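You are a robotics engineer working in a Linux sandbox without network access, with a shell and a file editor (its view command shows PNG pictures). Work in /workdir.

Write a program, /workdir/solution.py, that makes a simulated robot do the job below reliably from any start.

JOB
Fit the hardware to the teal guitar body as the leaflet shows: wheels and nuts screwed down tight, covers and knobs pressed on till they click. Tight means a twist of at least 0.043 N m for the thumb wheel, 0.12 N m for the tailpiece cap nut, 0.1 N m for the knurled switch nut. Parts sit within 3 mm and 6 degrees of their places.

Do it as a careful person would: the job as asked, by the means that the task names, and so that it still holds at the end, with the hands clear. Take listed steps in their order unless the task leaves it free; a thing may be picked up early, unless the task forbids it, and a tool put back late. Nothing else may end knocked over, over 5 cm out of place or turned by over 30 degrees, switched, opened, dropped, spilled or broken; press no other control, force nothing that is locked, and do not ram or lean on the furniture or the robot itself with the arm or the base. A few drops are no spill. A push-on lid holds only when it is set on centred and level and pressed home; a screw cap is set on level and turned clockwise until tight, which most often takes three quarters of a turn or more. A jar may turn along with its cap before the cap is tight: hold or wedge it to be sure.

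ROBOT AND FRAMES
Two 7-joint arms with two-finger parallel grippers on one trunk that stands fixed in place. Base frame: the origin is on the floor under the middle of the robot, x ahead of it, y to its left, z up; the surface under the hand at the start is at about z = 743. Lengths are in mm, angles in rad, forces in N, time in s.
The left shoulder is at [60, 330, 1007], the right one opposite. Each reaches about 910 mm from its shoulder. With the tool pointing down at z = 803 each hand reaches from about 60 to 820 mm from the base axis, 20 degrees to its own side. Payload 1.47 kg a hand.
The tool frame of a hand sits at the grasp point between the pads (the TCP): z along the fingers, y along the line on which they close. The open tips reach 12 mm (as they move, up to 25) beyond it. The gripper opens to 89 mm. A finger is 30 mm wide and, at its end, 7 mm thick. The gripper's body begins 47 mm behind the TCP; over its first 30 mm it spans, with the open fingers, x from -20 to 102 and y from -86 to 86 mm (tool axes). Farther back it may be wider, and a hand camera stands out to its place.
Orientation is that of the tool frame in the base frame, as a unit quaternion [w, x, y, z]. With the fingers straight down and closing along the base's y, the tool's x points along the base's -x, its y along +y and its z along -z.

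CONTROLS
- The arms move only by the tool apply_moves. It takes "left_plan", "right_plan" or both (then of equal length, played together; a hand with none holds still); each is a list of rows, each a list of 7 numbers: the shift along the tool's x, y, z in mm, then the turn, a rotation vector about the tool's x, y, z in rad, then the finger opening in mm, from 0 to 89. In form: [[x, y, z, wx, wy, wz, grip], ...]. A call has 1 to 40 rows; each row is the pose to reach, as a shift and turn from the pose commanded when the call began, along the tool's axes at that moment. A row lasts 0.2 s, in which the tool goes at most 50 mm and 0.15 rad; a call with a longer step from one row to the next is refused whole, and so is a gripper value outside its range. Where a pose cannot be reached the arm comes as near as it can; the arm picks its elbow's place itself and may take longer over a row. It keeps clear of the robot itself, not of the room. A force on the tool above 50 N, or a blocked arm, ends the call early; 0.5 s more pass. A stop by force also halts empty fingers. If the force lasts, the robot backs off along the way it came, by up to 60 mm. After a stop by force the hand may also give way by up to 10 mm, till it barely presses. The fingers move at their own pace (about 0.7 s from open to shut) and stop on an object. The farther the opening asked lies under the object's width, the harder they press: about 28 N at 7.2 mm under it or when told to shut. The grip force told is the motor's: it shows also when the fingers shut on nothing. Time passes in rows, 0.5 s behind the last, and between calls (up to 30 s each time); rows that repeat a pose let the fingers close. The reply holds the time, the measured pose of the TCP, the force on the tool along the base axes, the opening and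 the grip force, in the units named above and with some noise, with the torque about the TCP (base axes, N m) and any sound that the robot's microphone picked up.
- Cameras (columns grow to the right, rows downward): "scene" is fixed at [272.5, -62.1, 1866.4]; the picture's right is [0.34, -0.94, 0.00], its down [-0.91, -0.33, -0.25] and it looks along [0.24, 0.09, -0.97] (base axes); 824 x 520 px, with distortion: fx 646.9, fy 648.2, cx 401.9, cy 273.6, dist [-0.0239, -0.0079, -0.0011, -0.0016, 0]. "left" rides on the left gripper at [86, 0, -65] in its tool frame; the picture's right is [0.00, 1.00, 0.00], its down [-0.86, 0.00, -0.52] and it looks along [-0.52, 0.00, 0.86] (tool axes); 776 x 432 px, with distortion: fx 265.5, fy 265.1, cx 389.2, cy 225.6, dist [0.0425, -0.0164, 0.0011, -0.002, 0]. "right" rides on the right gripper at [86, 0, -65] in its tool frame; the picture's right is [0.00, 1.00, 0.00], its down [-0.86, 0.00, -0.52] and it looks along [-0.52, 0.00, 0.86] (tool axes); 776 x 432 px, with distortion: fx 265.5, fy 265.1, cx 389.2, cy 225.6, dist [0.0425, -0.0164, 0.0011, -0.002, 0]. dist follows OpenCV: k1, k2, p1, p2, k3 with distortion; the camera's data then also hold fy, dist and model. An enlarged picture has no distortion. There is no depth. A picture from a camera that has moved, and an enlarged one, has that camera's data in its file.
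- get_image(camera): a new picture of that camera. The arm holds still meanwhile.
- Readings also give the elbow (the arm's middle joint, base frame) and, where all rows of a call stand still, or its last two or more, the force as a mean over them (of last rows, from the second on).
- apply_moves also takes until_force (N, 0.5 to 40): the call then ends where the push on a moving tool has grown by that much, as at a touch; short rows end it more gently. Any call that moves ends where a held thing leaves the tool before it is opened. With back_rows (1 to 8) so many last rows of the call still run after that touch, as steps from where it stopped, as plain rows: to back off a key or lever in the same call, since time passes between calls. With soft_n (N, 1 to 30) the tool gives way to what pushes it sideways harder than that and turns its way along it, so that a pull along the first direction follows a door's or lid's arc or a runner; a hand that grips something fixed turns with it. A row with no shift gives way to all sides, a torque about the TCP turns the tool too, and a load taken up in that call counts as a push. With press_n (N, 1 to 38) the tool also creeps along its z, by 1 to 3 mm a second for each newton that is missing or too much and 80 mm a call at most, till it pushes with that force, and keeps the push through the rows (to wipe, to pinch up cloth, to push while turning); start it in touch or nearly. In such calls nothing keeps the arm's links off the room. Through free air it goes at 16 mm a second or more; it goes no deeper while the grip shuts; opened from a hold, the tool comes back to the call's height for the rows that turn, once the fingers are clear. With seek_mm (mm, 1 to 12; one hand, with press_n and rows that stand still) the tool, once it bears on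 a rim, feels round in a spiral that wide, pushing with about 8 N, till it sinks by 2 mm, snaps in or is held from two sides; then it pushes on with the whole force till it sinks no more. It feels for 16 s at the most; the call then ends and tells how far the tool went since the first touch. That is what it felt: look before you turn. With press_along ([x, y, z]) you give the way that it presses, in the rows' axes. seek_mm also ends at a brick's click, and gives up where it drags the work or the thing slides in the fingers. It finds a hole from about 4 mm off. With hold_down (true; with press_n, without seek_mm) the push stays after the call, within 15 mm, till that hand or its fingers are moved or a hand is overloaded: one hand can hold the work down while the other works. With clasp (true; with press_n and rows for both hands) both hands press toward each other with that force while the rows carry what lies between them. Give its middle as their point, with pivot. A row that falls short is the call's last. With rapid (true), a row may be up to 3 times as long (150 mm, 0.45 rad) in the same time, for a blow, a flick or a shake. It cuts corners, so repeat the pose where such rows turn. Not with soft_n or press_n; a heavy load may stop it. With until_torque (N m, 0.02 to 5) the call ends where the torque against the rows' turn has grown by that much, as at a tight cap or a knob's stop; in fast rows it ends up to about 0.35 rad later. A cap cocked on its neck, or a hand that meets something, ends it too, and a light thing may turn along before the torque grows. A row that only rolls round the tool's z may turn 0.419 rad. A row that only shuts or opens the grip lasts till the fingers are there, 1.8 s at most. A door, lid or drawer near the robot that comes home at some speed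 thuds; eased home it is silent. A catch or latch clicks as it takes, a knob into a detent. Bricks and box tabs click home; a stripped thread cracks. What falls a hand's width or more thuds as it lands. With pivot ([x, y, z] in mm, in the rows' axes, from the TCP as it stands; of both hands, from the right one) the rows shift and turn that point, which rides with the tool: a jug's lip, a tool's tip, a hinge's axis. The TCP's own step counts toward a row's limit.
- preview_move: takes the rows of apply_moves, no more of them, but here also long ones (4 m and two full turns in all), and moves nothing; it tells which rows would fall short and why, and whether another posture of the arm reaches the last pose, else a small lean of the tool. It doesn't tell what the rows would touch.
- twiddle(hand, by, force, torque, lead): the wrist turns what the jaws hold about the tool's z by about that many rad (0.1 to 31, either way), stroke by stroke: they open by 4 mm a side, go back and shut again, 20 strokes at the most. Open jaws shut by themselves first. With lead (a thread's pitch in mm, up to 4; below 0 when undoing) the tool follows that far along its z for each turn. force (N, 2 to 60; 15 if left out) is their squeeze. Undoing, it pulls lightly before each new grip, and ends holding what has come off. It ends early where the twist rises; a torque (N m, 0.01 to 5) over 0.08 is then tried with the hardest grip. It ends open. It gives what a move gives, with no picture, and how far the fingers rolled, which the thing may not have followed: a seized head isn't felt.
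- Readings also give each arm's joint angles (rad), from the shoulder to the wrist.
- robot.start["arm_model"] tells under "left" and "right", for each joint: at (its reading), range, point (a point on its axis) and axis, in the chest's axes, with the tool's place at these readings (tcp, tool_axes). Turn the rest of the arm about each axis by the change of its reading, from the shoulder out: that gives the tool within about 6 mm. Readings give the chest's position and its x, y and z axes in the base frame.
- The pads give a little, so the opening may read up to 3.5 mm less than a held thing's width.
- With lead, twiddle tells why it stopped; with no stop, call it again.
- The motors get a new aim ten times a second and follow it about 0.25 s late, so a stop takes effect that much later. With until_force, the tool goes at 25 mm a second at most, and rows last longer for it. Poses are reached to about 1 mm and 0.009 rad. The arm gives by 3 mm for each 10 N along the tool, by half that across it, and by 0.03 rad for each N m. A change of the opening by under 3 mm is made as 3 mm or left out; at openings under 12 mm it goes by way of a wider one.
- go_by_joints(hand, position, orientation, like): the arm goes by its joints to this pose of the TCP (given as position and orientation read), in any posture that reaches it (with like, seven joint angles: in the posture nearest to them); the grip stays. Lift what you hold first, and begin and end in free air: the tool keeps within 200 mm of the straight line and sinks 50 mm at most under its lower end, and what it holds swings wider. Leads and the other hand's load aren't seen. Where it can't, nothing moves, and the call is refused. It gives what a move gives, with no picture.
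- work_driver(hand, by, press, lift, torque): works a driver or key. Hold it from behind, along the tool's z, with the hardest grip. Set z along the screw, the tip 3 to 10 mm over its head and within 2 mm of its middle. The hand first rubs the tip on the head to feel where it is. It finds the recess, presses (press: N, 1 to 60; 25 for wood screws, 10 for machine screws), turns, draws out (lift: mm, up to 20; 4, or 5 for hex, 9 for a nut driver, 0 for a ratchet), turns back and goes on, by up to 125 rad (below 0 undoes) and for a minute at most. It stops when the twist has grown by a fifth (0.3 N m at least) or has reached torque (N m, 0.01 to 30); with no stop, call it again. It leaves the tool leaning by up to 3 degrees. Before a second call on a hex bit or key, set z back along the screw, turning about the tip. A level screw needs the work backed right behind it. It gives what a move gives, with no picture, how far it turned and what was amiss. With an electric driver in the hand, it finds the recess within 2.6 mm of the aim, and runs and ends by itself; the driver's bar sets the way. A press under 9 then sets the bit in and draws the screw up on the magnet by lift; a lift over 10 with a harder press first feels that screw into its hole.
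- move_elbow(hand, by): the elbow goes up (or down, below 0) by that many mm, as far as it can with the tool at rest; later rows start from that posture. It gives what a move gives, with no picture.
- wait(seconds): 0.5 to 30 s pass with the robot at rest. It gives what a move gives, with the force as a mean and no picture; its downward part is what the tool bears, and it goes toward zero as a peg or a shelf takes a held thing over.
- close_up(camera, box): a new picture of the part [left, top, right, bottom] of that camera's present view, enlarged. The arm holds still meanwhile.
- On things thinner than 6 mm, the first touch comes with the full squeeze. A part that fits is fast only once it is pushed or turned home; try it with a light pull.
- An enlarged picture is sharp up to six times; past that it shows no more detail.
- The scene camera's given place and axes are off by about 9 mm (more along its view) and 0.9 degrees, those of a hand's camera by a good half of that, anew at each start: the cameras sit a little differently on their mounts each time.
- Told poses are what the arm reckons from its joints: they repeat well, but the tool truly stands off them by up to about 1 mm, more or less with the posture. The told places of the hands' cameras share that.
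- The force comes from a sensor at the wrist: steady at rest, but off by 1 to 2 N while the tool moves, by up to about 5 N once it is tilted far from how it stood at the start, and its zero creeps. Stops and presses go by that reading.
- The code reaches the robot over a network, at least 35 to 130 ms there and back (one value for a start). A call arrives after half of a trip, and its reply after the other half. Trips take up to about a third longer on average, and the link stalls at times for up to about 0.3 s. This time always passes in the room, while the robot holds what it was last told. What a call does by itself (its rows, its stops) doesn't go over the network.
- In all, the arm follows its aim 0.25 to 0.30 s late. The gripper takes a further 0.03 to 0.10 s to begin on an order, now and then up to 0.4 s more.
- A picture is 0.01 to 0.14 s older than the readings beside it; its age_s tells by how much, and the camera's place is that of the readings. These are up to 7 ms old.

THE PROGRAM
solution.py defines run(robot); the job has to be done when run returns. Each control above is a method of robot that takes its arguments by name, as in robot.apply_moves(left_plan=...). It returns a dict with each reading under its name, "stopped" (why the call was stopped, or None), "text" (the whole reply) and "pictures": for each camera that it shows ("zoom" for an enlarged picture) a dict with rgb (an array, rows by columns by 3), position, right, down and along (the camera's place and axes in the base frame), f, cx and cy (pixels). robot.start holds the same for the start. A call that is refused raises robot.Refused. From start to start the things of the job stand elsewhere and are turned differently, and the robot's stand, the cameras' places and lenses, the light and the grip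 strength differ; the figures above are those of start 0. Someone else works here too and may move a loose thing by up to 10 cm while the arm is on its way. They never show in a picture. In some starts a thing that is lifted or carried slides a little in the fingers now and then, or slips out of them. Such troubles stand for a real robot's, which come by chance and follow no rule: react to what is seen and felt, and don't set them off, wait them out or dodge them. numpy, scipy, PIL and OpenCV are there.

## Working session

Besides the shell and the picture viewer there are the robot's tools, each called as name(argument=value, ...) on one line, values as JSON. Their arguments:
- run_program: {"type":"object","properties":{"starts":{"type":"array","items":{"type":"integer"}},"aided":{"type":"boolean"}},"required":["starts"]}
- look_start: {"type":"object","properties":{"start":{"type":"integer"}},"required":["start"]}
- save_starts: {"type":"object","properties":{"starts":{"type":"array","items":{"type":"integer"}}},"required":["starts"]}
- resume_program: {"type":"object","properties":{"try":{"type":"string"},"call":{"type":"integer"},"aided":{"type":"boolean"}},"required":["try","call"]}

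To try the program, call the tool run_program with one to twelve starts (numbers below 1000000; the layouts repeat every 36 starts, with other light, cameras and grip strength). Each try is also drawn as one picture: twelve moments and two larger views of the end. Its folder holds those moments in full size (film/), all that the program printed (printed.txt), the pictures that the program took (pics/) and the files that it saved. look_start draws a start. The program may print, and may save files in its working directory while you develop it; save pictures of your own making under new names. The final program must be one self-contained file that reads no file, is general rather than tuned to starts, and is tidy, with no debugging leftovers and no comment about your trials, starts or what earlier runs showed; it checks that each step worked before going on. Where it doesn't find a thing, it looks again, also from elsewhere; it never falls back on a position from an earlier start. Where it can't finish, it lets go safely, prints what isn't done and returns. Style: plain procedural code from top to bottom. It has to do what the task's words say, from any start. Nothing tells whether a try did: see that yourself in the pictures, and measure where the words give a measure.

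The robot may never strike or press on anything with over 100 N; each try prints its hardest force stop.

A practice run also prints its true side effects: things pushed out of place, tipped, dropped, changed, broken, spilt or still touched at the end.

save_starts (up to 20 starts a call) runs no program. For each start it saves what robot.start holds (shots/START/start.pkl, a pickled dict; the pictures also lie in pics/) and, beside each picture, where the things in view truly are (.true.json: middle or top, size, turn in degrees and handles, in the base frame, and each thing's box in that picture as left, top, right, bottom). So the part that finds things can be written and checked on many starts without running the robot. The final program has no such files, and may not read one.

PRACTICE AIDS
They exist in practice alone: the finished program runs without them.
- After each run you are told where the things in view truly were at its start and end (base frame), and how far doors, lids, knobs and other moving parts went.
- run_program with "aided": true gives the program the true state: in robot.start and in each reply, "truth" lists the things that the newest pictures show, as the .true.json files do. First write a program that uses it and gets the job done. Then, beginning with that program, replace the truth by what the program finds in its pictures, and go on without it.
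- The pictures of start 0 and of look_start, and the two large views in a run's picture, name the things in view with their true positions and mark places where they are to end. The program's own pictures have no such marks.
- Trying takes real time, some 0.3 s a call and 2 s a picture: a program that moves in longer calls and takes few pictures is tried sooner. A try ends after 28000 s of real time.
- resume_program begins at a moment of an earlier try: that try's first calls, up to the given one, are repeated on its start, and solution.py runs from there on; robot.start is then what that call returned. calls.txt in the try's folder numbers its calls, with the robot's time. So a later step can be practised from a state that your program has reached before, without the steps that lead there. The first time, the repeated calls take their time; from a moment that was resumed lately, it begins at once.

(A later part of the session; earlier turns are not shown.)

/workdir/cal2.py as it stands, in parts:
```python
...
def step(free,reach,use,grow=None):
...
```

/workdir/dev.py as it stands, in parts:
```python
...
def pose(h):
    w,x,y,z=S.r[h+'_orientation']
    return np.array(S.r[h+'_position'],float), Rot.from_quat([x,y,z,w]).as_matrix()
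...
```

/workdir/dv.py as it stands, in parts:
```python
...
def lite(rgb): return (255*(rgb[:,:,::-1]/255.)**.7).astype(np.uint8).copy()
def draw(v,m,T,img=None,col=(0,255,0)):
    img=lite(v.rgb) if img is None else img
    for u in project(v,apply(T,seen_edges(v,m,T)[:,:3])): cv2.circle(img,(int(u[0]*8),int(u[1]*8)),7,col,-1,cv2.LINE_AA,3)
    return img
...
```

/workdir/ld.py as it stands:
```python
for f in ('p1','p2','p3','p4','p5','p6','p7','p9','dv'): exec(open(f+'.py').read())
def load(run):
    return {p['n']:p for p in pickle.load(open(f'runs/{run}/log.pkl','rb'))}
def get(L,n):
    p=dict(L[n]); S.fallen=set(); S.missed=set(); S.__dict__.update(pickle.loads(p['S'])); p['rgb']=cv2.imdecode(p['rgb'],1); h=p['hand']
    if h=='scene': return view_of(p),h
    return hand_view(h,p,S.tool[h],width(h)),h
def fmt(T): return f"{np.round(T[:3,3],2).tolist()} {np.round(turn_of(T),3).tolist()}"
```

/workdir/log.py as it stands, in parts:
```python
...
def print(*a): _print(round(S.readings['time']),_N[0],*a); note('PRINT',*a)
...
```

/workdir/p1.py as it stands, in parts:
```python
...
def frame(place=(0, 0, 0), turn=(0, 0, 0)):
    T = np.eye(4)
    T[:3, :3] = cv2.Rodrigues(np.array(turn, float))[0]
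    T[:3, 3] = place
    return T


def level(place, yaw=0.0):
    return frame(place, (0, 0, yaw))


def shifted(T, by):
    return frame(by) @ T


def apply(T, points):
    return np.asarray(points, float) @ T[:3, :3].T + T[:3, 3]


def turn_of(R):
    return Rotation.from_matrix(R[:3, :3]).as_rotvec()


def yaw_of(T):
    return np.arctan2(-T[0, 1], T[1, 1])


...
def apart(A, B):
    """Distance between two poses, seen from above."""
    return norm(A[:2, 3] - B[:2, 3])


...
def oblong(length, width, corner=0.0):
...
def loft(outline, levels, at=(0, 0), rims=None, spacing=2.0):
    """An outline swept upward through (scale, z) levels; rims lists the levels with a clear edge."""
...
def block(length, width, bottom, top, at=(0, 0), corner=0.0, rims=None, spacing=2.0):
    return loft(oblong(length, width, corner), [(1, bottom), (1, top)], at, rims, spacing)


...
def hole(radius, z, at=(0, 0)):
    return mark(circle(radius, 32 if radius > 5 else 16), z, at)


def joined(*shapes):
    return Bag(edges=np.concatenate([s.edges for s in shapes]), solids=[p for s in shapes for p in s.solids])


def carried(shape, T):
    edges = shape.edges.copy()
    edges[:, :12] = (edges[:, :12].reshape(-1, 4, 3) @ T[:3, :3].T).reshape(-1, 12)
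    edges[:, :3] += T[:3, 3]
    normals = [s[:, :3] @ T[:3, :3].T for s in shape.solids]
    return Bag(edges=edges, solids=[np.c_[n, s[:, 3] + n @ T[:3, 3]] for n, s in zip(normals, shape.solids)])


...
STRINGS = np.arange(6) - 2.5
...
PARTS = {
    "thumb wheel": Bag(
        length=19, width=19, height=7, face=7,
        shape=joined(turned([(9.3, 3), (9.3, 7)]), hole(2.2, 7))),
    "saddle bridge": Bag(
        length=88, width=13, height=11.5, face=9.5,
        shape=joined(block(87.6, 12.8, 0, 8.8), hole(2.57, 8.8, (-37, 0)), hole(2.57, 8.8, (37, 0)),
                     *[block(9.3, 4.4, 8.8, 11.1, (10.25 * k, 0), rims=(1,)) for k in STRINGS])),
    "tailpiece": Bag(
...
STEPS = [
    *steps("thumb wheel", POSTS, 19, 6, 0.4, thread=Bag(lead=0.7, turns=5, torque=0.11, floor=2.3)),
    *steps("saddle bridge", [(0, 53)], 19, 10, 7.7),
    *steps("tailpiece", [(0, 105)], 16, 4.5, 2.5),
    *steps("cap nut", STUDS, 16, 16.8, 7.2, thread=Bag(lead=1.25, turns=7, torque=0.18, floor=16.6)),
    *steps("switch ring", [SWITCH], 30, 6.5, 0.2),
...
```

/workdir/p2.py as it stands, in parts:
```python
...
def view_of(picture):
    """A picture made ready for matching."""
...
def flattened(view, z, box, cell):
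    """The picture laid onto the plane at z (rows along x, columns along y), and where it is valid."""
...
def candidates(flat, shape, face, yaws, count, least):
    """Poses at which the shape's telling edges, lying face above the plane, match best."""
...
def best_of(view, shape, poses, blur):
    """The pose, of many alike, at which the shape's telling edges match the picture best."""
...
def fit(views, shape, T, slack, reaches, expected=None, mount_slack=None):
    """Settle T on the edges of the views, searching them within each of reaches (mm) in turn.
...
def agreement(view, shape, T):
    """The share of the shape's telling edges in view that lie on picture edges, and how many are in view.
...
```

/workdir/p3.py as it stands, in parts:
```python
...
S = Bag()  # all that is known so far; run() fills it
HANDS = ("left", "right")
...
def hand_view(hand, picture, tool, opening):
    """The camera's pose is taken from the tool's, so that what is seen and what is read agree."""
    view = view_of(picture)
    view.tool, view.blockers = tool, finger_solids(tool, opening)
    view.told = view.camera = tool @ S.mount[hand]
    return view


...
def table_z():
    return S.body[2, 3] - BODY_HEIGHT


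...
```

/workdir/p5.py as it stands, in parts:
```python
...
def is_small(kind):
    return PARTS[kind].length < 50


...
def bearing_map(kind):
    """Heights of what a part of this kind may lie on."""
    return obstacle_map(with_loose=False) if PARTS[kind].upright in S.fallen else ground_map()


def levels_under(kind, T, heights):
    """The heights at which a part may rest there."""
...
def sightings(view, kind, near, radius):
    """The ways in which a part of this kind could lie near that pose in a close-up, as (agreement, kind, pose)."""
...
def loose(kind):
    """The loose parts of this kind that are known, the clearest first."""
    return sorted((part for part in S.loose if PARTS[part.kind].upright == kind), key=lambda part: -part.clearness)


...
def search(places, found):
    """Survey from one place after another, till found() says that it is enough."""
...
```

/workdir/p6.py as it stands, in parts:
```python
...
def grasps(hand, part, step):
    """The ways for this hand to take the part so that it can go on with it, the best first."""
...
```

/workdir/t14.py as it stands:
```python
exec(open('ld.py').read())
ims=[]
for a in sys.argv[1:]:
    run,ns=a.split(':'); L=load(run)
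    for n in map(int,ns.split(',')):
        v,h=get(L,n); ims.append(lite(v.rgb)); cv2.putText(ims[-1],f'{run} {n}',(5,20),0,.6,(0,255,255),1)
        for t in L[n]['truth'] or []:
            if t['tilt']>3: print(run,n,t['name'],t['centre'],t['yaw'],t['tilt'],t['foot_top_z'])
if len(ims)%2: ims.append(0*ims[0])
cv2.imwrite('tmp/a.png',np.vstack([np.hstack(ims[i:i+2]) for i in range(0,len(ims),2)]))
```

```bash
cd /workdir && cat > t18.py <<'EOF'
exec(open('ld.py').read())
import re
for run in sys.argv[1:]:
    L=load(run); n=0
    for line in open(f'runs/{run}/trace.txt'):
        if line[0].isdigit(): n=int(line.split()[0])
        m=re.search('no hand can get at the (.*)',line)
        if m:
            k=max(i for i in L if i<=n); get(L,k); kind=m.group(1); step=[s for s in STEPS if s.kind==kind][0]
            for part in loose(kind):
                o={h:grasps(h,part,step) for h in HANDS}
                near=[(q.kind,q.clearness,round(apart(q.pose,part.pose))) for q in S.loose if q is not part and apart(q.pose,part.pose)<90]
                seat=[(q.kind,q.clearness) for q in S.loose if norm(q.pose[:2,3]-apply(S.body,(*step.at,0))[:2])<70]
                print(run,n,kind,round(part.clearness,2),np.round(part.pose[:3,3]),{h:(len(g),round(g[0].cost),g[0].pitch) if g else None for h,g in o.items()},'near',near,'at seat',seat)
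EOF
python3 t18.py 030_start13 030_start14 030_start15 030_start17 | sed 's/np.float64//g' | cut -c1-260;  python3 t14.py 030_start13:247,249 030_start16:208,281
```

```text
030_start13 275 switch nut 0.93 [582. 288. 752.] {'left': None, 'right': None} near [('cap nut', 1.0, 64), ('pickup', -1, 35)] at seat []
030_start13 293 pickup 0.67 [ 412. -271.  749.] {'left': (10, 3, 0), 'right': (7, 3, 0)} near [] at seat []
030_start13 293 pickup -1 [616. 278. 737.] {'left': (7, 3, 0), 'right': None} near [('cap nut', 1.0, 86)] at seat []
030_start13 293 pickup -1 [539. 105. 774.] {'left': (6, 7, 0), 'right': (6, 5, 0)} near [('gold knob', -1, 82), ('gold knob', -1, 63)] at seat []
030_start13 310 cover 0.94 [821. 311. 739.] {'left': (9, 109, 0.15), 'right': None} near [('gold knob', 1.0, 84)] at seat []
030_start14 354 switch ring 0.94 [507. 302. 756.] {'left': None, 'right': None} near [('switch nut', 0.8856907543004401, 50), ('pickup', -1, 49)] at seat []
030_start14 354 switch nut 0.89 [505. 251. 754.] {'left': None, 'right': None} near [('switch ring', 0.9375, 50), ('pickup', -1, 22), ('gold knob', -1, 74)] at seat []
030_start14 373 pickup 1.0 [670. 395. 740.] {'left': (6, 8, 0), 'right': None} near [] at seat []
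030_start14 373 pickup 0.99 [ 510. -353.  741.] {'left': (4, 189, 0.6), 'right': (7, 2, 0)} near [] at seat []
030_start14 373 pickup -1 [484. 259. 754.] {'left': (6, 4, 0), 'right': (5, 25, 0.15)} near [] at seat []
030_start14 373 cover 1.0 [ 722. -278.  741.] {'left': None, 'right': (8, 12, 0)} near [] at seat []
030_start14 373 cover 1.0 [802. 292. 740.] {'left': (9, 54, -0.3), 'right': None} near [] at seat []
030_start14 373 cover 1.0 [ 722. -278.  741.] {'left': None, 'right': (8, 12, 0)} near [] at seat []
030_start14 373 cover 1.0 [802. 292. 740.] {'left': (9, 54, -0.3), 'right': None} near [] at seat []
030_start15 240 cap nut 1.0 [769. 227. 740.] {'left': None, 'right': None} near [('pickup', -1, 39)] at seat []
030_start15 240 cap nut 0.97 [358. 297. 740.] {'left': (10, 1, 0), 'right': (10, 0, 0)} near [('black knob', 0.920077332288514, 88), ('gold knob', -1, 74)] at seat []
030_start15 348 cover 0.6 [ 644. -283.  740.] {'left': (1, 146, 0.6), 'right': (6, 7, 0)} near [] at seat []
030_start17 308 pickup 0.99 [ 338. -343.  740.] {'left': (8, 24, 0.15), 'right': (10, 5, 0)} near [] at seat []
030_start17 308 pickup -1 [420. 287. 739.] {'left': (6, 7, 0), 'right': (8, 28, 0.15)} near [('gold knob', 0.9683285785152619, 71)] at seat []
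030_start17 308 pickup -1 [509.  68. 774.] {'left': (10, 22, 0), 'right': (10, 22, 0)} near [('gold knob', -1, 67), ('gold knob', -1, 87), ('gold knob', -1, 44)] at seat []
030_start17 325 cover 1.0 [678. 298. 740.] {'left': (6, 6, 0), 'right': None} near [('gold knob', -1, 82)] at seat []
030_start13 247 saddle bridge [616.0, 278.0, 750.0] -13.0 31 [740.0, 760.0]
030_start13 247 tailpiece cap nut [539.0, 242.0, 749.0] -91.0 12 [740.0, 758.0]
030_start13 249 saddle bridge [616.0, 278.0, 750.0] -13.0 31 [740.0, 760.0]
030_start13 249 tailpiece cap nut [539.0, 242.0, 749.0] -91.0 12 [740.0, 758.0]
```

View /workdir/tmp/a.png

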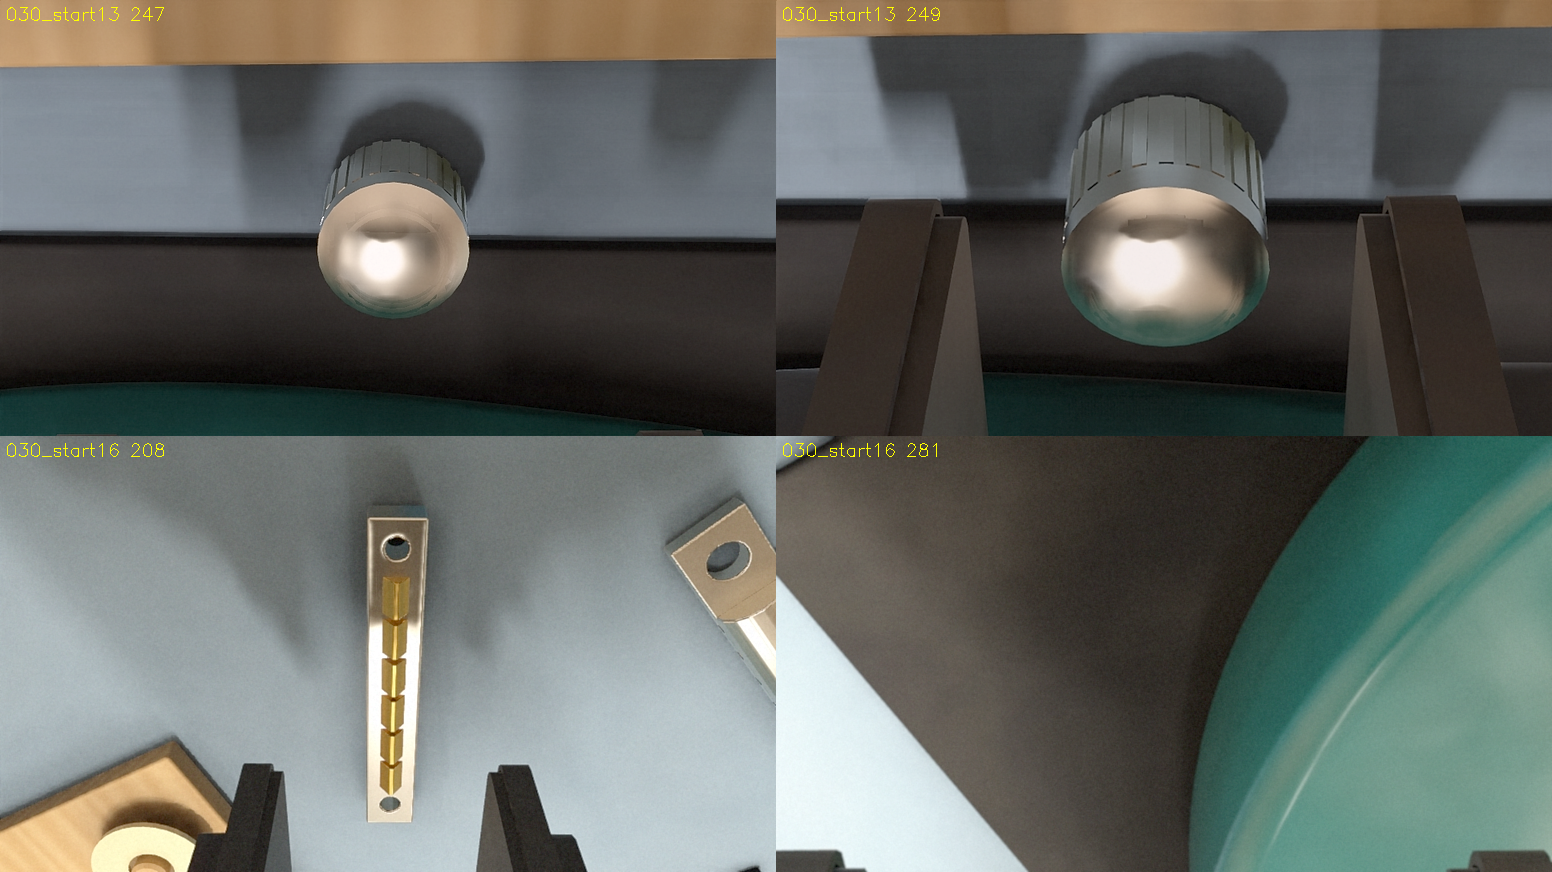

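```bash
cd /workdir && cat > t19.py <<'EOF'
exec(open('ld.py').read())
L=load('030_start16'); v,h=get(L,208); part=loose('saddle bridge')[0]; print(fmt(part.pose),part.clearness,S.fallen)
for o in sightings(v,'saddle bridge',part.pose,14): print(o[0],o[1],fmt(o[2]))
H=bearing_map('saddle bridge'); print(levels_under('saddle bridge',part.pose,H))
x,y=part.pose[:2,3]; flat=flattened(v,table_z(),(x-70,x+70,y-70,y+70),.7)
print([(round(s,2),fmt(T)) for s,T in candidates(flat,PARTS['saddle bridge'].shape,9.5,yaw_of(part.pose)+np.arange(-.3,.31,.03),5,.1)])
T=fit([v],PARTS['saddle bridge'].shape,part.pose,(5,5,.6,.004,.004,.1),(2,1.5,1,.8,.6,.5,.4)); print(fmt(T),agreement(v,PARTS['saddle bridge'].shape,T))
cv2.imwrite('tmp/a.png',draw(v,PARTS['saddle bridge'].shape,T))
for run in('030_start13','030_start14','030_start15','030_start16','030_start17','030_start18'):
    L=load(run); k=min(n for n in L if 'see_again' in L[n]['tag']); get(L,k)
    print(run,[(p.kind,round(float(p.clearness),2),np.round(p.pose[:3,3]).astype(int).tolist()) for p in S.loose if p.clearness<.8 or p.pose[2,3]>757 or not is_small(p.kind)],len(S.loose))
EOF
python3 t19.py; diff <(sed -n '/^def survey/,/^def loose/p' old/p5.py) <(sed -n '/^def survey/,/^def loose/p' p5.py); sed -n '/^def examine/,/^def explained/p' old/p5.py
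```

```text
[541.6, 299.9, 739.57] [-0.001, 0.0, 1.081] 0.6194230350111731 set()
0.49648844135189246 saddle bridge [543.96, 300.09, 740.37] [-0.0, 0.001, 1.077]
0.3186635805381588 saddle bridge [538.93, 290.57, 740.17] [0.0, 0.0, 1.075]
[740.1778564453125]
[(0.74, '[543.53, 300.0, 740.18] [0.0, 0.0, 1.081]'), (0.55, '[538.29, 289.52, 740.18] [0.0, 0.0, 1.081]'), (0.47, '[533.05, 279.69, 740.18] [0.0, 0.0, 1.081]'), (0.45, '[552.71, 317.03, 740.18] [0.0, 0.0, 1.081]'), (0.37, '[527.81, 270.52, 740.18] [0.0, 0.0, 1.081]')]
[543.22, 299.86, 739.72] [-0.001, 0.001, 1.092] (0.513915113647717, 216)
030_start13 [('pickup', 1.0, [521, -296, 739]), ('pickup', 0.67, [412, -271, 749]), ('cover', 1.0, [705, -272, 739]), ('saddle bridge', 0.56, [642, 415, 739]), ('cover', 0.94, [821, 311, 739]), ('tailpiece', 0.94, [539, 469, 739])] 16
030_start14 [('pickup', 0.99, [510, -353, 741]), ('pickup', 1.0, [369, -334, 741]), ('cover', 1.0, [722, -278, 741]), ('tailpiece', 0.74, [483, 396, 741]), ('pickup', 1.0, [670, 395, 740]), ('cover', 1.0, [802, 292, 740])] 16
030_start15 [('cover', 0.6, [644, -283, 740]), ('pickup', 0.58, [398, -275, 750]), ('pickup', 0.88, [496, -275, 740]), ('saddle bridge', 0.56, [728, 229, 740]), ('cover', 0.78, [766, 367, 740]), ('tailpiece', 0.71, [679, 371, 740]), ('black knob', 0.77, [444, 464, 740])] 16
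030_start16 [('cover', 1.0, [599, -332, 740]), ('pickup', 1.0, [454, -326, 740]), ('pickup', 0.98, [256, -344, 740]), ('switch nut', 0.82, [323, 160, 785]), ('tailpiece', 0.83, [634, 254, 740]), ('saddle bridge', 0.62, [542, 300, 740]), ('thumb wheel', 0.79, [602, 364, 740]), ('black knob', 0.75, [353, 370, 740]), ('cover', 0.96, [737, 265, 740])] 17
030_start17 [('cover', 1.0, [651, -339, 740]), ('pickup', 0.99, [491, -334, 740]), ('pickup', 0.99, [338, -343, 740]), ('cover', 1.0, [678, 298, 740]), ('tailpiece', 0.62, [630, 267, 740]), ('saddle bridge', 0.79, [403, 368, 740]), ('thumb wheel', 0.77, [736, 227, 740])] 16
030_start18 [('cover', 0.92, [324, -344, 740]), ('pickup', 0.95, [691, -336, 740]), ('pickup', 0.84, [462, -343, 748]), ('black knob', 0.8, [700, 108, 740]), ('switch nut', 0.86, [338, 89, 785]), ('saddle bridge', 0.72, [566, 314, 739]), ('tailpiece', 0.75, [618, 255, 740]), ('cover', 0.99, [733, 374, 740])] 17
6,9c6,9
<     for kinds, T in spots_in(view):
<         if not explained(T) and not any(kinds[0] in same and apart(T, there) < 14 for same, there in examined):
<             examined.append((kinds, T))
<             part = examine(hand, kinds, T)
---
>     for kind, T in spots_in(view):
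>         if not explained(T) and not any(small == is_small(kind) and apart(T, there) < 14 for small, there in examined):
>             examined.append((is_small(kind), T))
>             part = likeliest(look(hand, corners_of(kind, T, 14)), kinds_to_tell_apart(is_small(kind)), T, 16)
12c12
<     for kind in PARTS:
---
>     for kind in KINDS:
36a37,40
> def all_found(kinds=KINDS):
>     return all(len(loose(kind)) >= still_loose(kind) for kind in kinds)
> 
> 
38c42
<     """A loose part of this kind. If none is known, look for it: around where one was lost, then all over."""
---
>     """A loose part of this kind. If one is missing, look for it: around where it was lost, then all over."""
40,41c44,50
<     places = [(x + dx, y + dy, 960) for dx, dy in ((0, 0), (70, -70), (-70, 70))]
<     search(places + [(x, y, 1010) for hand in HANDS for x, y in VIEWPOINTS[hand]] + MORE_VIEWPOINTS, lambda: loose(kind))
---
>     search([(x + dx, y + dy, 960) for dx, dy in ((0, 0), (70, -70), (-70, 70))], lambda: all_found([kind]))
>     if not all_found([kind]) and kind not in S.missed:
>         S.fallen.add(kind)
>         search([(x, y, 1010) for hand in HANDS for x, y in VIEWPOINTS[hand]] + MORE_VIEWPOINTS, lambda: all_found([kind]))
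>         if not all_found([kind]):
>             S.missed.add(kind)
>             raise Setback(f"a {kind} is missing")
45,48d53
< 
< 
< def all_found():
<     return all(len(loose(kind)) >= still_loose(kind) for kind in PARTS)
def examine(hand, kinds, near):
    """Take a close-up of a spot and tell what part, of these kinds, lies there; or None."""
    view = look(hand, corners_of(kinds[0], near, 14))
    found = [(share, kind, T) for kind in kinds for share, T in sightings(view, kind, near, 16)]
    share, kind, T = max(found, key=lambda one: one[0], default=(0, None, None))
    if share < 0.53:
        return None
    return new_part(knob_kind(view, T) if "knob" in kind else kind, T, share)


def spots_in(view):
    """Where a wide picture may show a part, as (kinds, pose): long parts first, and the likeliest first."""
    (x, y, z), spots = view.camera[:3, 3], []
    reach = 1.1 * (z - table_z())
    box = (max(x - reach, 150), min(x + reach, 920), max(y - reach, -560), min(y + reach, S.wall - 20))
    ground = ground_map()
    for height in (table_z(), S.body[2, 3]):
        flat = flattened(view, height, box, 1.2)
        for kind in LONG + SMALL:
            size = PARTS[kind]
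            yaws = [0] if is_round(kind) else np.arange(0, np.pi, 0.07)
            for score, T in candidates(flat, size.shape, size.face, yaws, 20, 0.48 if is_round(kind) else 0.4):
                if abs(ground[tuple(cells(T[:3, 3]))] - height) < 20:
                    spots.append((is_round(kind), -score, kind, T))
    spots.sort(key=lambda spot: spot[:2])
    return [(SMALL if small else [kind] + [k for k in LONG if k != kind], T) for small, _, kind, T in spots]


def explained(T):
```

```bash
cd /workdir && ls runs/030_start14/pics | wc -l; ls runs/030_start14/pics | head -24 | tr '\n' ' '; cat runs/030_start14/pics/*zoom.json | head -c 700; echo; head -30 runs/030_start14/calls.txt | cut -c1-140; du -sh runs; df -h /workdir | tail -1
```

```text
590
000_left.json 000_left.png 000_right.json 000_right.png 000_scene.json 000_scene.png 005_zoom.json 005_zoom.png 007_zoom.json 007_zoom.png 010_zoom.json 010_zoom.png 013_zoom.json 013_zoom.png 024_right.json 024_right.png 025_zoom.json 025_zoom.png 027_zoom.json 027_zoom.png 028_zoom.json 028_zoom.png 029_zoom.json 029_zoom.png {"position": [557.2, -52.6, 956.8], "right": [0.6151, -0.7884, 0.0064], "down": [-0.6759, -0.5231, 0.519], "along": [-0.4059, -0.3235, -0.8547], "f": 433.6, "cx": 389.3, "cy": 323.0, "age_s": 0.046}{"position": [555.5, 56.5, 958.7], "right": [0.6153, -0.7883, 0.0006], "down": [-0.6771, -0.528, 0.5125], "along": [-0.4037, -0.3158, -0.8587], "f": 433.6, "cx": 389.3, "cy": 323.0, "age_s": 0.033}{"position": [500.1, -81.8, 958.4], "right": [-0.9918, -0.1274, 0.0077], "down": [-0.1051, 0.8498, 0.5167], "along": [-0.0724, 0.5116, -0.8562], "f": 433.6, "cx": 389.3, "cy": 323.0, "age_s": 0.047}{"position": [408.0, 36.0, 958.4], "right": [0.3712, 0.9286, -0.0007], "down": [0.7941, -0.3171, 0.5185], "
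1 6.6 s apply_moves
2 11.8 s apply_moves
3 11.9 s close_up
4 13.9 s apply_moves
5 14.0 s close_up
6 18.5 s apply_moves
7 18.6 s close_up
8 26.3 s apply_moves
9 26.4 s close_up
10 30.5 s apply_moves
11 32.1 s apply_moves
12 37.3 s apply_moves
13 38.3 s apply_moves
14 39.6 s apply_moves
15 42.5 s apply_moves
16 45.1 s apply_moves
17 45.2 s get_image
18 50.0 s close_up
19 50.3 s close_up
20 50.8 s close_up
21 51.1 s close_up
22 51.5 s close_up
23 52.0 s close_up
24 52.5 s close_up
25 53.0 s close_up
26 53.5 s close_up
27 54.0 s close_up
28 54.6 s close_up
29 54.8 s close_up
30 55.0 s close_up
6.1G	runs
/dev/vda        252G  7.6G   74G  10% /
```

View /workdir/tmp/a.png

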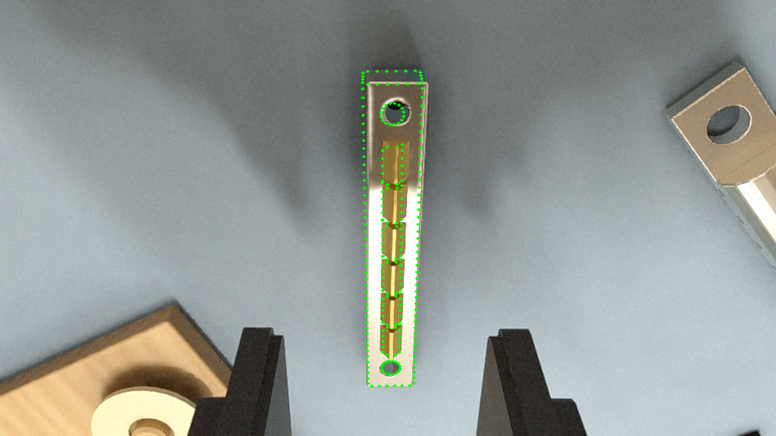

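```bash
cd /workdir && cat > t20.py <<'EOF'
exec(open('ld.py').read())
ims=[]
for run,tag,kind in(('027_start3','look<inspect','saddle bridge'),('027_start9','look<inspect','saddle bridge'),('027_start3','look<inspect','tailpiece'),('027_start6','look<inspect','tailpiece')):
    L=load(run)
    for n,p in L.items():
        if p['tag'].startswith(tag):
            v,h=get(L,n); step=STEPS[len(S.fitted)]
            if step.kind==kind: ims.append(lite(v.rgb)); break
for run,kind in(('027_start4','saddle bridge'),('027_start10','saddle bridge')):
    L=load(run); ns=[]
    for n,p in L.items():
        if p['tag'].startswith('look<see_again'):
            v,h=get(L,n)
            if STEPS[len(S.fitted)].kind==kind: ns.append(n)
    v,h=get(L,ns[-1]); ims.append(lite(v.rgb))
cv2.imwrite('tmp/a.png',np.vstack([np.hstack(ims[i:i+2]) for i in range(0,len(ims),2)]))
EOF
python3 t20.py
```

```text
(no output)
```

View /workdir/tmp/a.png

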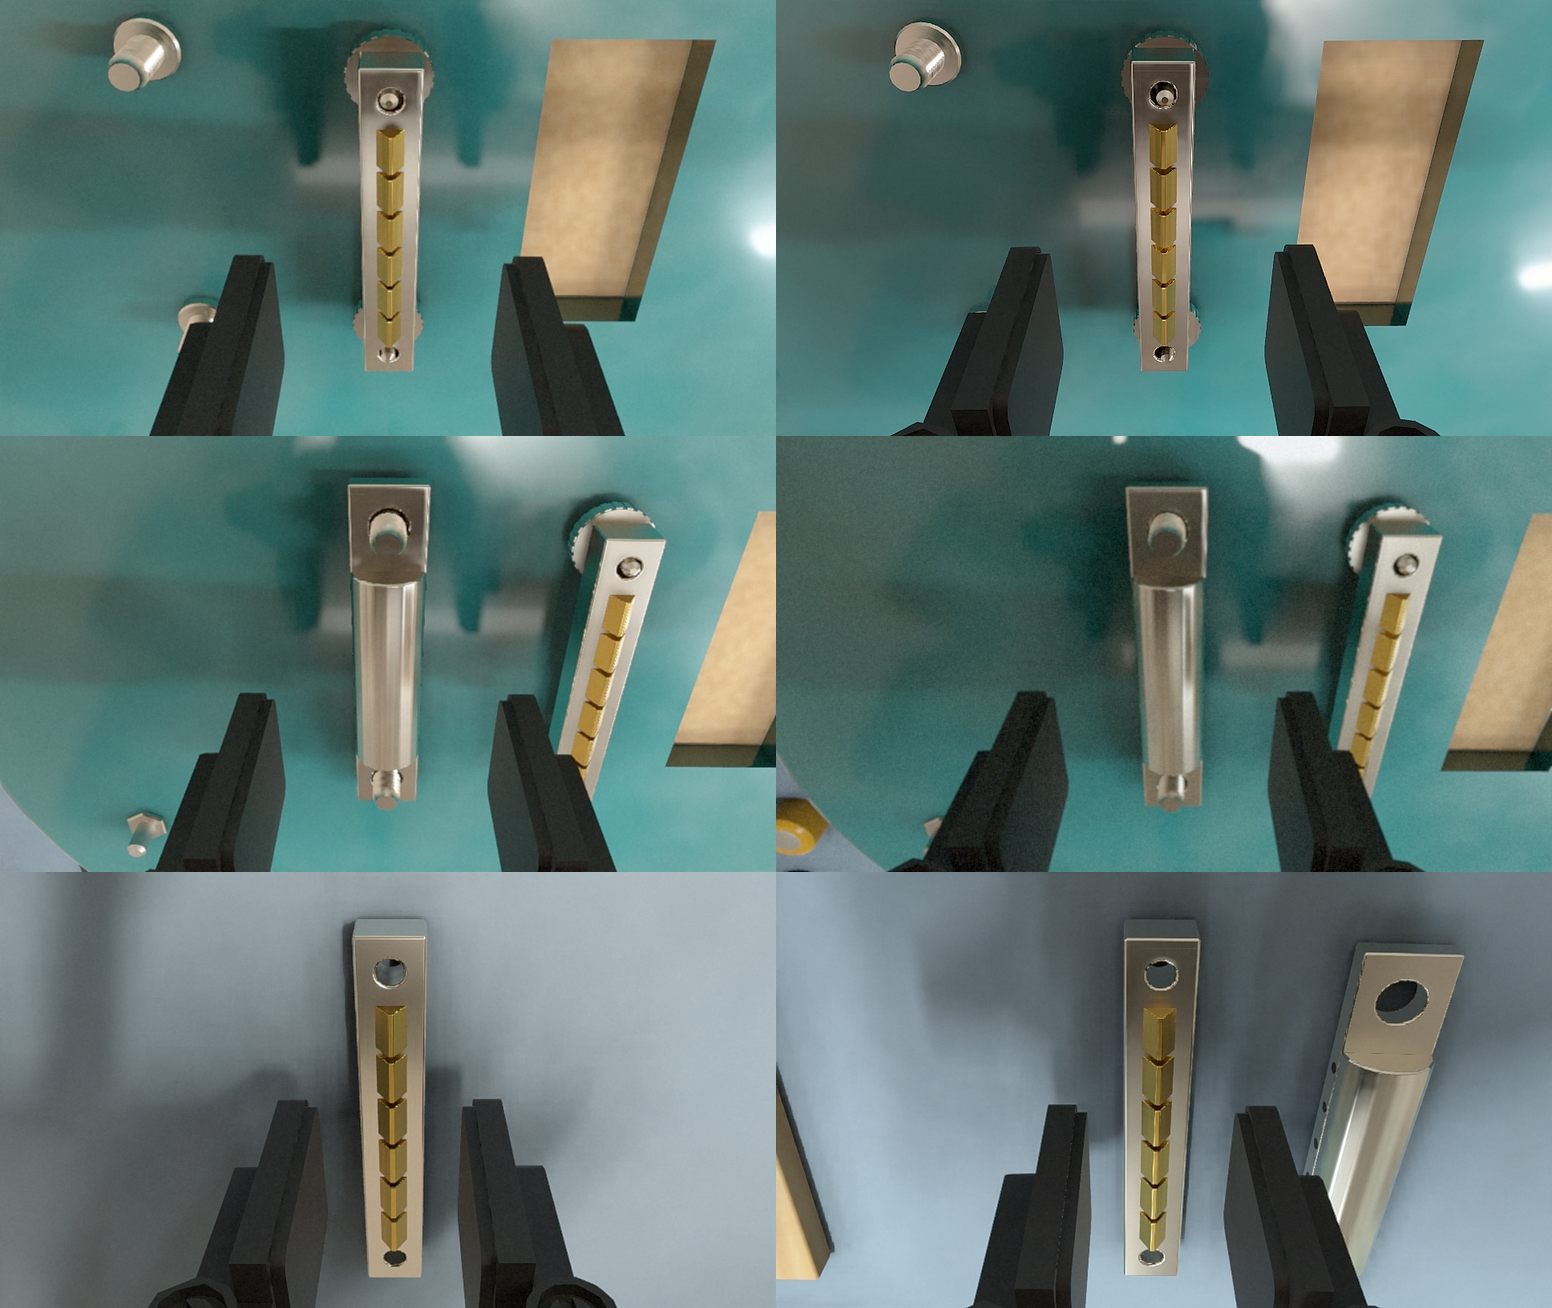

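```bash
cd /workdir && cat > ds.py <<'EOF'
# dataset of close-ups of loose parts: (run, tag, state, picture, hand, tool, opening, truths)
import glob, json
from PIL import Image
NAMES={'saddle bridge':'saddle bridge','tailpiece':'tailpiece','switch ring':'switch ring','soapbar pickup':'pickup','knurled switch nut':'switch nut','soapbar cover':'cover','thumb wheel':'thumb wheel','tailpiece cap nut':'cap nut','gold knob':'gold knob','black knob':'black knob'}
def centre_ray(v,z):
    c=v.camera; ray=c[:3,:3]@np.r_[(v.size/2-v.centre)/v.f,1]; return c[:3,3]+ray*(z-c[2,3])/ray[2]
def survey_views(run,wide=False):
    L=load(run); k=min(n for n in L if 'see_again' in L[n]['tag']); truths={}
    for n in L:
        if n<k:
            for t in L[n]['truth'] or []: truths[(t['name'],*np.round(np.array(t['centre'])/8))]=t
    m0={}
    for n in L:
        if n<=k and L[n]['hand'] in HANDS: v,h=get(L,n); m0[h]=inv(v.tool)@view_of({**L[n],'rgb':v.rgb}).told
    get(L,k); S.loose=[]; hand=None; cal=[L[n]['position'] for n in L if 'calibrate' in L[n]['tag']]
    for f in sorted(glob.glob(f'runs/{run}/pics/*.json'),key=lambda f:int(f.split('/')[-1].split('_')[0]))[3:]:
        p=json.load(open(f))
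        if norm(np.subtract(p['position'],L[k]['position']))<.5: break
        if 'zoom' not in f: hand=f.split('_')[-1][:-5]
        if hand is None or any(norm(np.subtract(p['position'],c))<.5 for c in cal) or ('zoom' in f)==wide: continue
        p['rgb']=np.array(Image.open(f[:-4]+'png').convert('RGB')); told=frame(p['position'],turn_of(np.c_[p['right'],p['down'],p['along']]))
        yield f.split('/')[-1],hand_view(hand,p,told@inv(m0[hand]),89),list(truths.values())
def again_views(run):
    L=load(run)
    for n,p in L.items():
        if 'see_again' in p['tag']:
            v,h=get(L,n); yield n,v,p['truth']
def target(v,truths,within=22):
    best=None
    for t in truths:
        d=norm(centre_ray(v,t['centre'][2])-t['centre'])
        if d<within and (best is None or d<best[0]): best=(d,t)
    return None if best is None else best[1]
def true_pose(t):
    kind=NAMES[t['name']]; return kind,level((*t['centre'][:2],t['centre'][2]-PARTS[kind].height/2),np.radians(t['yaw'])+(np.pi/2 if kind in('saddle bridge','tailpiece','pickup','cover') else 0))
EOF
cat > t21.py <<'EOF'
exec(open('ld.py').read()); exec(open('ds.py').read())
D=[]
for run in ['027_start%d'%i for i in(0,1,3,4,5,6,7,9,10,12)]+['030_start%d'%i for i in range(13,19)]:
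    for name,v,tr in list(again_views(run))+list(survey_views(run)):
        t=target(v,tr)
        if t and t['name']=='saddle bridge' and t['tilt']<2:
            T=true_pose(t)[1]; nearby=np.array([shifted(T,(x,y,0)) for x in np.arange(-4,4.1,.3) for y in np.arange(-4,4.1,.3)])
            v.rgb=None; D.append((v,best_of(v,PARTS['saddle bridge'].shape,nearby,2)))
print(len(D))
def model(L=87.6,W=12.8,H=8.8,r=2.57,sl=9.2,sw=6,top=11.6,ridge=.15,pitch=10.25,rims=(0,1)):
    return joined(block(L,W,0,H), hole(r,H,(-37,0)), hole(r,H,(37,0)), *[loft(oblong(sl,sw),[(1,H),((1,ridge),top)],(pitch*k,0),rims) for k in STRINGS])
def score(sh):
    return np.array([agreement(v,sh,fit([v],sh,T,(5,5,.6,.004,.004,.1),(1,.8,.6,.5,.4)))[0] for v,T in D])
pc=lambda s:np.round(np.percentile(s,[0,10,50,90]),2)
print('old',pc(score(PARTS['saddle bridge'].shape)))
P=dict(L=87.6,W=12.8,H=8.8,r=2.57,sl=9.2,sw=6,top=11.6,ridge=.15,pitch=10.25); st=dict(L=.3,W=.2,H=.2,r=.1,sl=.3,sw=.3,top=.4,ridge=.07,pitch=.1)
best=score(model(**P)).mean(); print(best)
for it in range(2):
    for k in P:
        for sg in(1,-1):
            while True:
                Q={**P,k:P[k]+sg*st[k]}
                if Q['ridge']<.01: break
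                s=score(model(**Q)).mean()
                if s>best+.001: best,P=s,Q
                else: break
    print(best,P)
print(pc(score(model(**P))),pc(score(model(**P,rims=(0,)))))
EOF
time python3 t21.py
```

```text
51
old [0.39 0.53 0.64 0.73]
0.734555394573688
0.8595551689332122 {'L': 87.0, 'W': 12.8, 'H': 8.200000000000003, 'r': 2.67, 'sl': 8.899999999999999, 'sw': 6, 'top': 12.0, 'ridge': 0.15, 'pitch': 10.35}
0.8999567309568419 {'L': 87.89999999999999, 'W': 12.8, 'H': 8.400000000000002, 'r': 2.67, 'sl': 8.899999999999999, 'sw': 6, 'top': 12.0, 'ridge': 0.15, 'pitch': 10.35}
[0.63 0.81 0.91 0.96] [0.51 0.84 0.92 0.98]
real	1m25.664s
user	1m18.818s
sys	0m2.837s
```

```bash
cd /workdir && python3 - <<'EOF'
s=open('p1.py').read()
s=s.replace('''        length=88, width=13, height=11.5, face=9.5,
        shape=joined(block(87.6, 12.8, 0, 8.8), hole(2.57, 8.8, (-37, 0)), hole(2.57, 8.8, (37, 0)),
                     *[block(9.3, 4.4, 8.8, 11.1, (10.25 * k, 0), rims=(1,)) for k in STRINGS])),''','''        length=88, width=13, height=12, face=8.5,
        shape=joined(block(87.9, 12.8, 0, 8.4), hole(2.67, 8.4, (-37, 0)), hole(2.67, 8.4, (37, 0)),
                     *[loft(oblong(8.9, 6), [(1, 8.4), ((1, 0.15), 12)], (10.35 * k, 0)) for k in STRINGS])),''')
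open('p1.py','w').write(s)
EOF
cat > t22.py <<'EOF'
exec(open('ld.py').read()); exec(open('ds.py').read())
KIND=sys.argv[1]; D=[]
for run in ['027_start%d'%i for i in(0,1,3,4,5,6,7,9,10,12)]+['030_start%d'%i for i in range(13,19)]:
    for name,v,tr in list(again_views(run))+list(survey_views(run)):
        t=target(v,tr)
        if t and NAMES.get(t['name'])==KIND and t['tilt']<2 and len(D)<70:
            T=true_pose(t)[1]; nearby=np.array([shifted(T,(x,y,0)) for x in np.arange(-4,4.1,.3) for y in np.arange(-4,4.1,.3)])
            v.rgb=None; D.append((v,best_of(v,PARTS[KIND].shape,nearby,2)))
print(len(D))
ALONG=frame(turn=(0,np.pi/2,0))
def tail(L=101.9,W=17.9,H=4.8,r=4.65,hl=61,hw=17,top=12):
    a=np.linspace(0,np.pi,9); arc=np.c_[-(H+(top-H)*np.sin(a)),hw/2*np.cos(a)]
    hump=carried(loft(arc,[(1,-hl/2),(1,hl/2)]),ALONG); hump.edges[:,13]=hump.edges[:,[8,11]].max(1)>.4
    return joined(block(L,W,0,H),hole(r,H,(-41,0)),hole(r,H,(41,0)),hump)
def pick(L=80.1,W=29,H=20.7,r=2.35,top=23,pitch=10,bl=84,bw=34,bh=8):
    return joined(block(bl,bw,0,bh),block(L,W,H-1,H,rims=(1,)),Bag(edges=np.zeros((0,14)),solids=block(L-6,W-6,bh,H-1).solids),*[hole(r,top,(pitch*k,0)) for k in STRINGS])
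model,P,st={'tailpiece':(tail,dict(L=101.9,W=17.9,H=4.8,r=4.65,hl=61,hw=17,top=12),dict(L=.3,W=.2,H=.2,r=.1,hl=.5,hw=.5,top=.4)),
 'pickup':(pick,dict(L=80.1,W=29,H=20.7,r=2.35,top=23,pitch=10,bl=84,bw=34,bh=8),dict(L=.3,W=.2,H=.3,r=.1,top=.3,pitch=.05,bl=.5,bw=.4,bh=.4))}[KIND]
def score(sh):
    return np.array([agreement(v,sh,fit([v],sh,T,(5,5,.6,.004,.004,.1),(1,.8,.6,.5,.4)))[0] for v,T in D])
pc=lambda s:np.round(np.percentile(s,[0,10,50,90]),2)
print('old',pc(score(PARTS[KIND].shape)))
best=score(model(**P)).mean(); print(best)
for it in range(2):
    for k in P:
        for sg in(1,-1):
            while True:
                Q={**P,k:round(P[k]+sg*st[k],2)}
                s=score(model(**Q)).mean()
                if s>best+.001: best,P=s,Q
                else: break
    print(best,P)
print(pc(score(model(**P))))
ims=[]
for v,T in D[1:40:10]:
    v.rgb=np.clip(v.tones**2-8,0,255).astype(np.uint8); sh=model(**P); ims.append(draw(v,sh,fit([v],sh,T,(5,5,.6,.004,.004,.1),(1,.8,.6,.5,.4))))
cv2.imwrite(f'tmp/{KIND}.png',np.vstack([np.hstack(ims[i:i+2]) for i in range(0,4,2)]))
EOF
(python3 t22.py tailpiece > tmp/o1 2>&1 &  python3 t22.py pickup > tmp/o2 2>&1; wait); cat tmp/o1 tmp/o2; python3 -c "
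import cv2,numpy as np
cv2.imwrite('/workdir/tmp/a.png',np.vstack([cv2.imread('/workdir/tmp/tailpiece.png'),cv2.imread('/workdir/tmp/pickup.png')]))"
```

```text
70
old [0.45 0.54 0.76 0.91]
0.61826665932751
0.7942429721710872 {'L': 102.2, 'W': 17.9, 'H': 4.8, 'r': 4.75, 'hl': 60.0, 'hw': 18.5, 'top': 11.6}
0.804302289815174 {'L': 101.9, 'W': 17.9, 'H': 4.8, 'r': 4.75, 'hl': 60.0, 'hw': 18.5, 'top': 11.6}
[0.56 0.69 0.81 0.93]
70
old [0.62 0.73 0.9  1.  ]
0.7415336242135695
0.8325224023351605 {'L': 80.4, 'W': 28.8, 'H': 20.7, 'r': 2.35, 'top': 23, 'pitch': 10.05, 'bl': 85.0, 'bw': 34.4, 'bh': 8.4}
0.8325224023351605 {'L': 80.4, 'W': 28.8, 'H': 20.7, 'r': 2.35, 'top': 23, 'pitch': 10.05, 'bl': 85.0, 'bw': 34.4, 'bh': 8.4}
[0.52 0.7  0.84 0.93]
```

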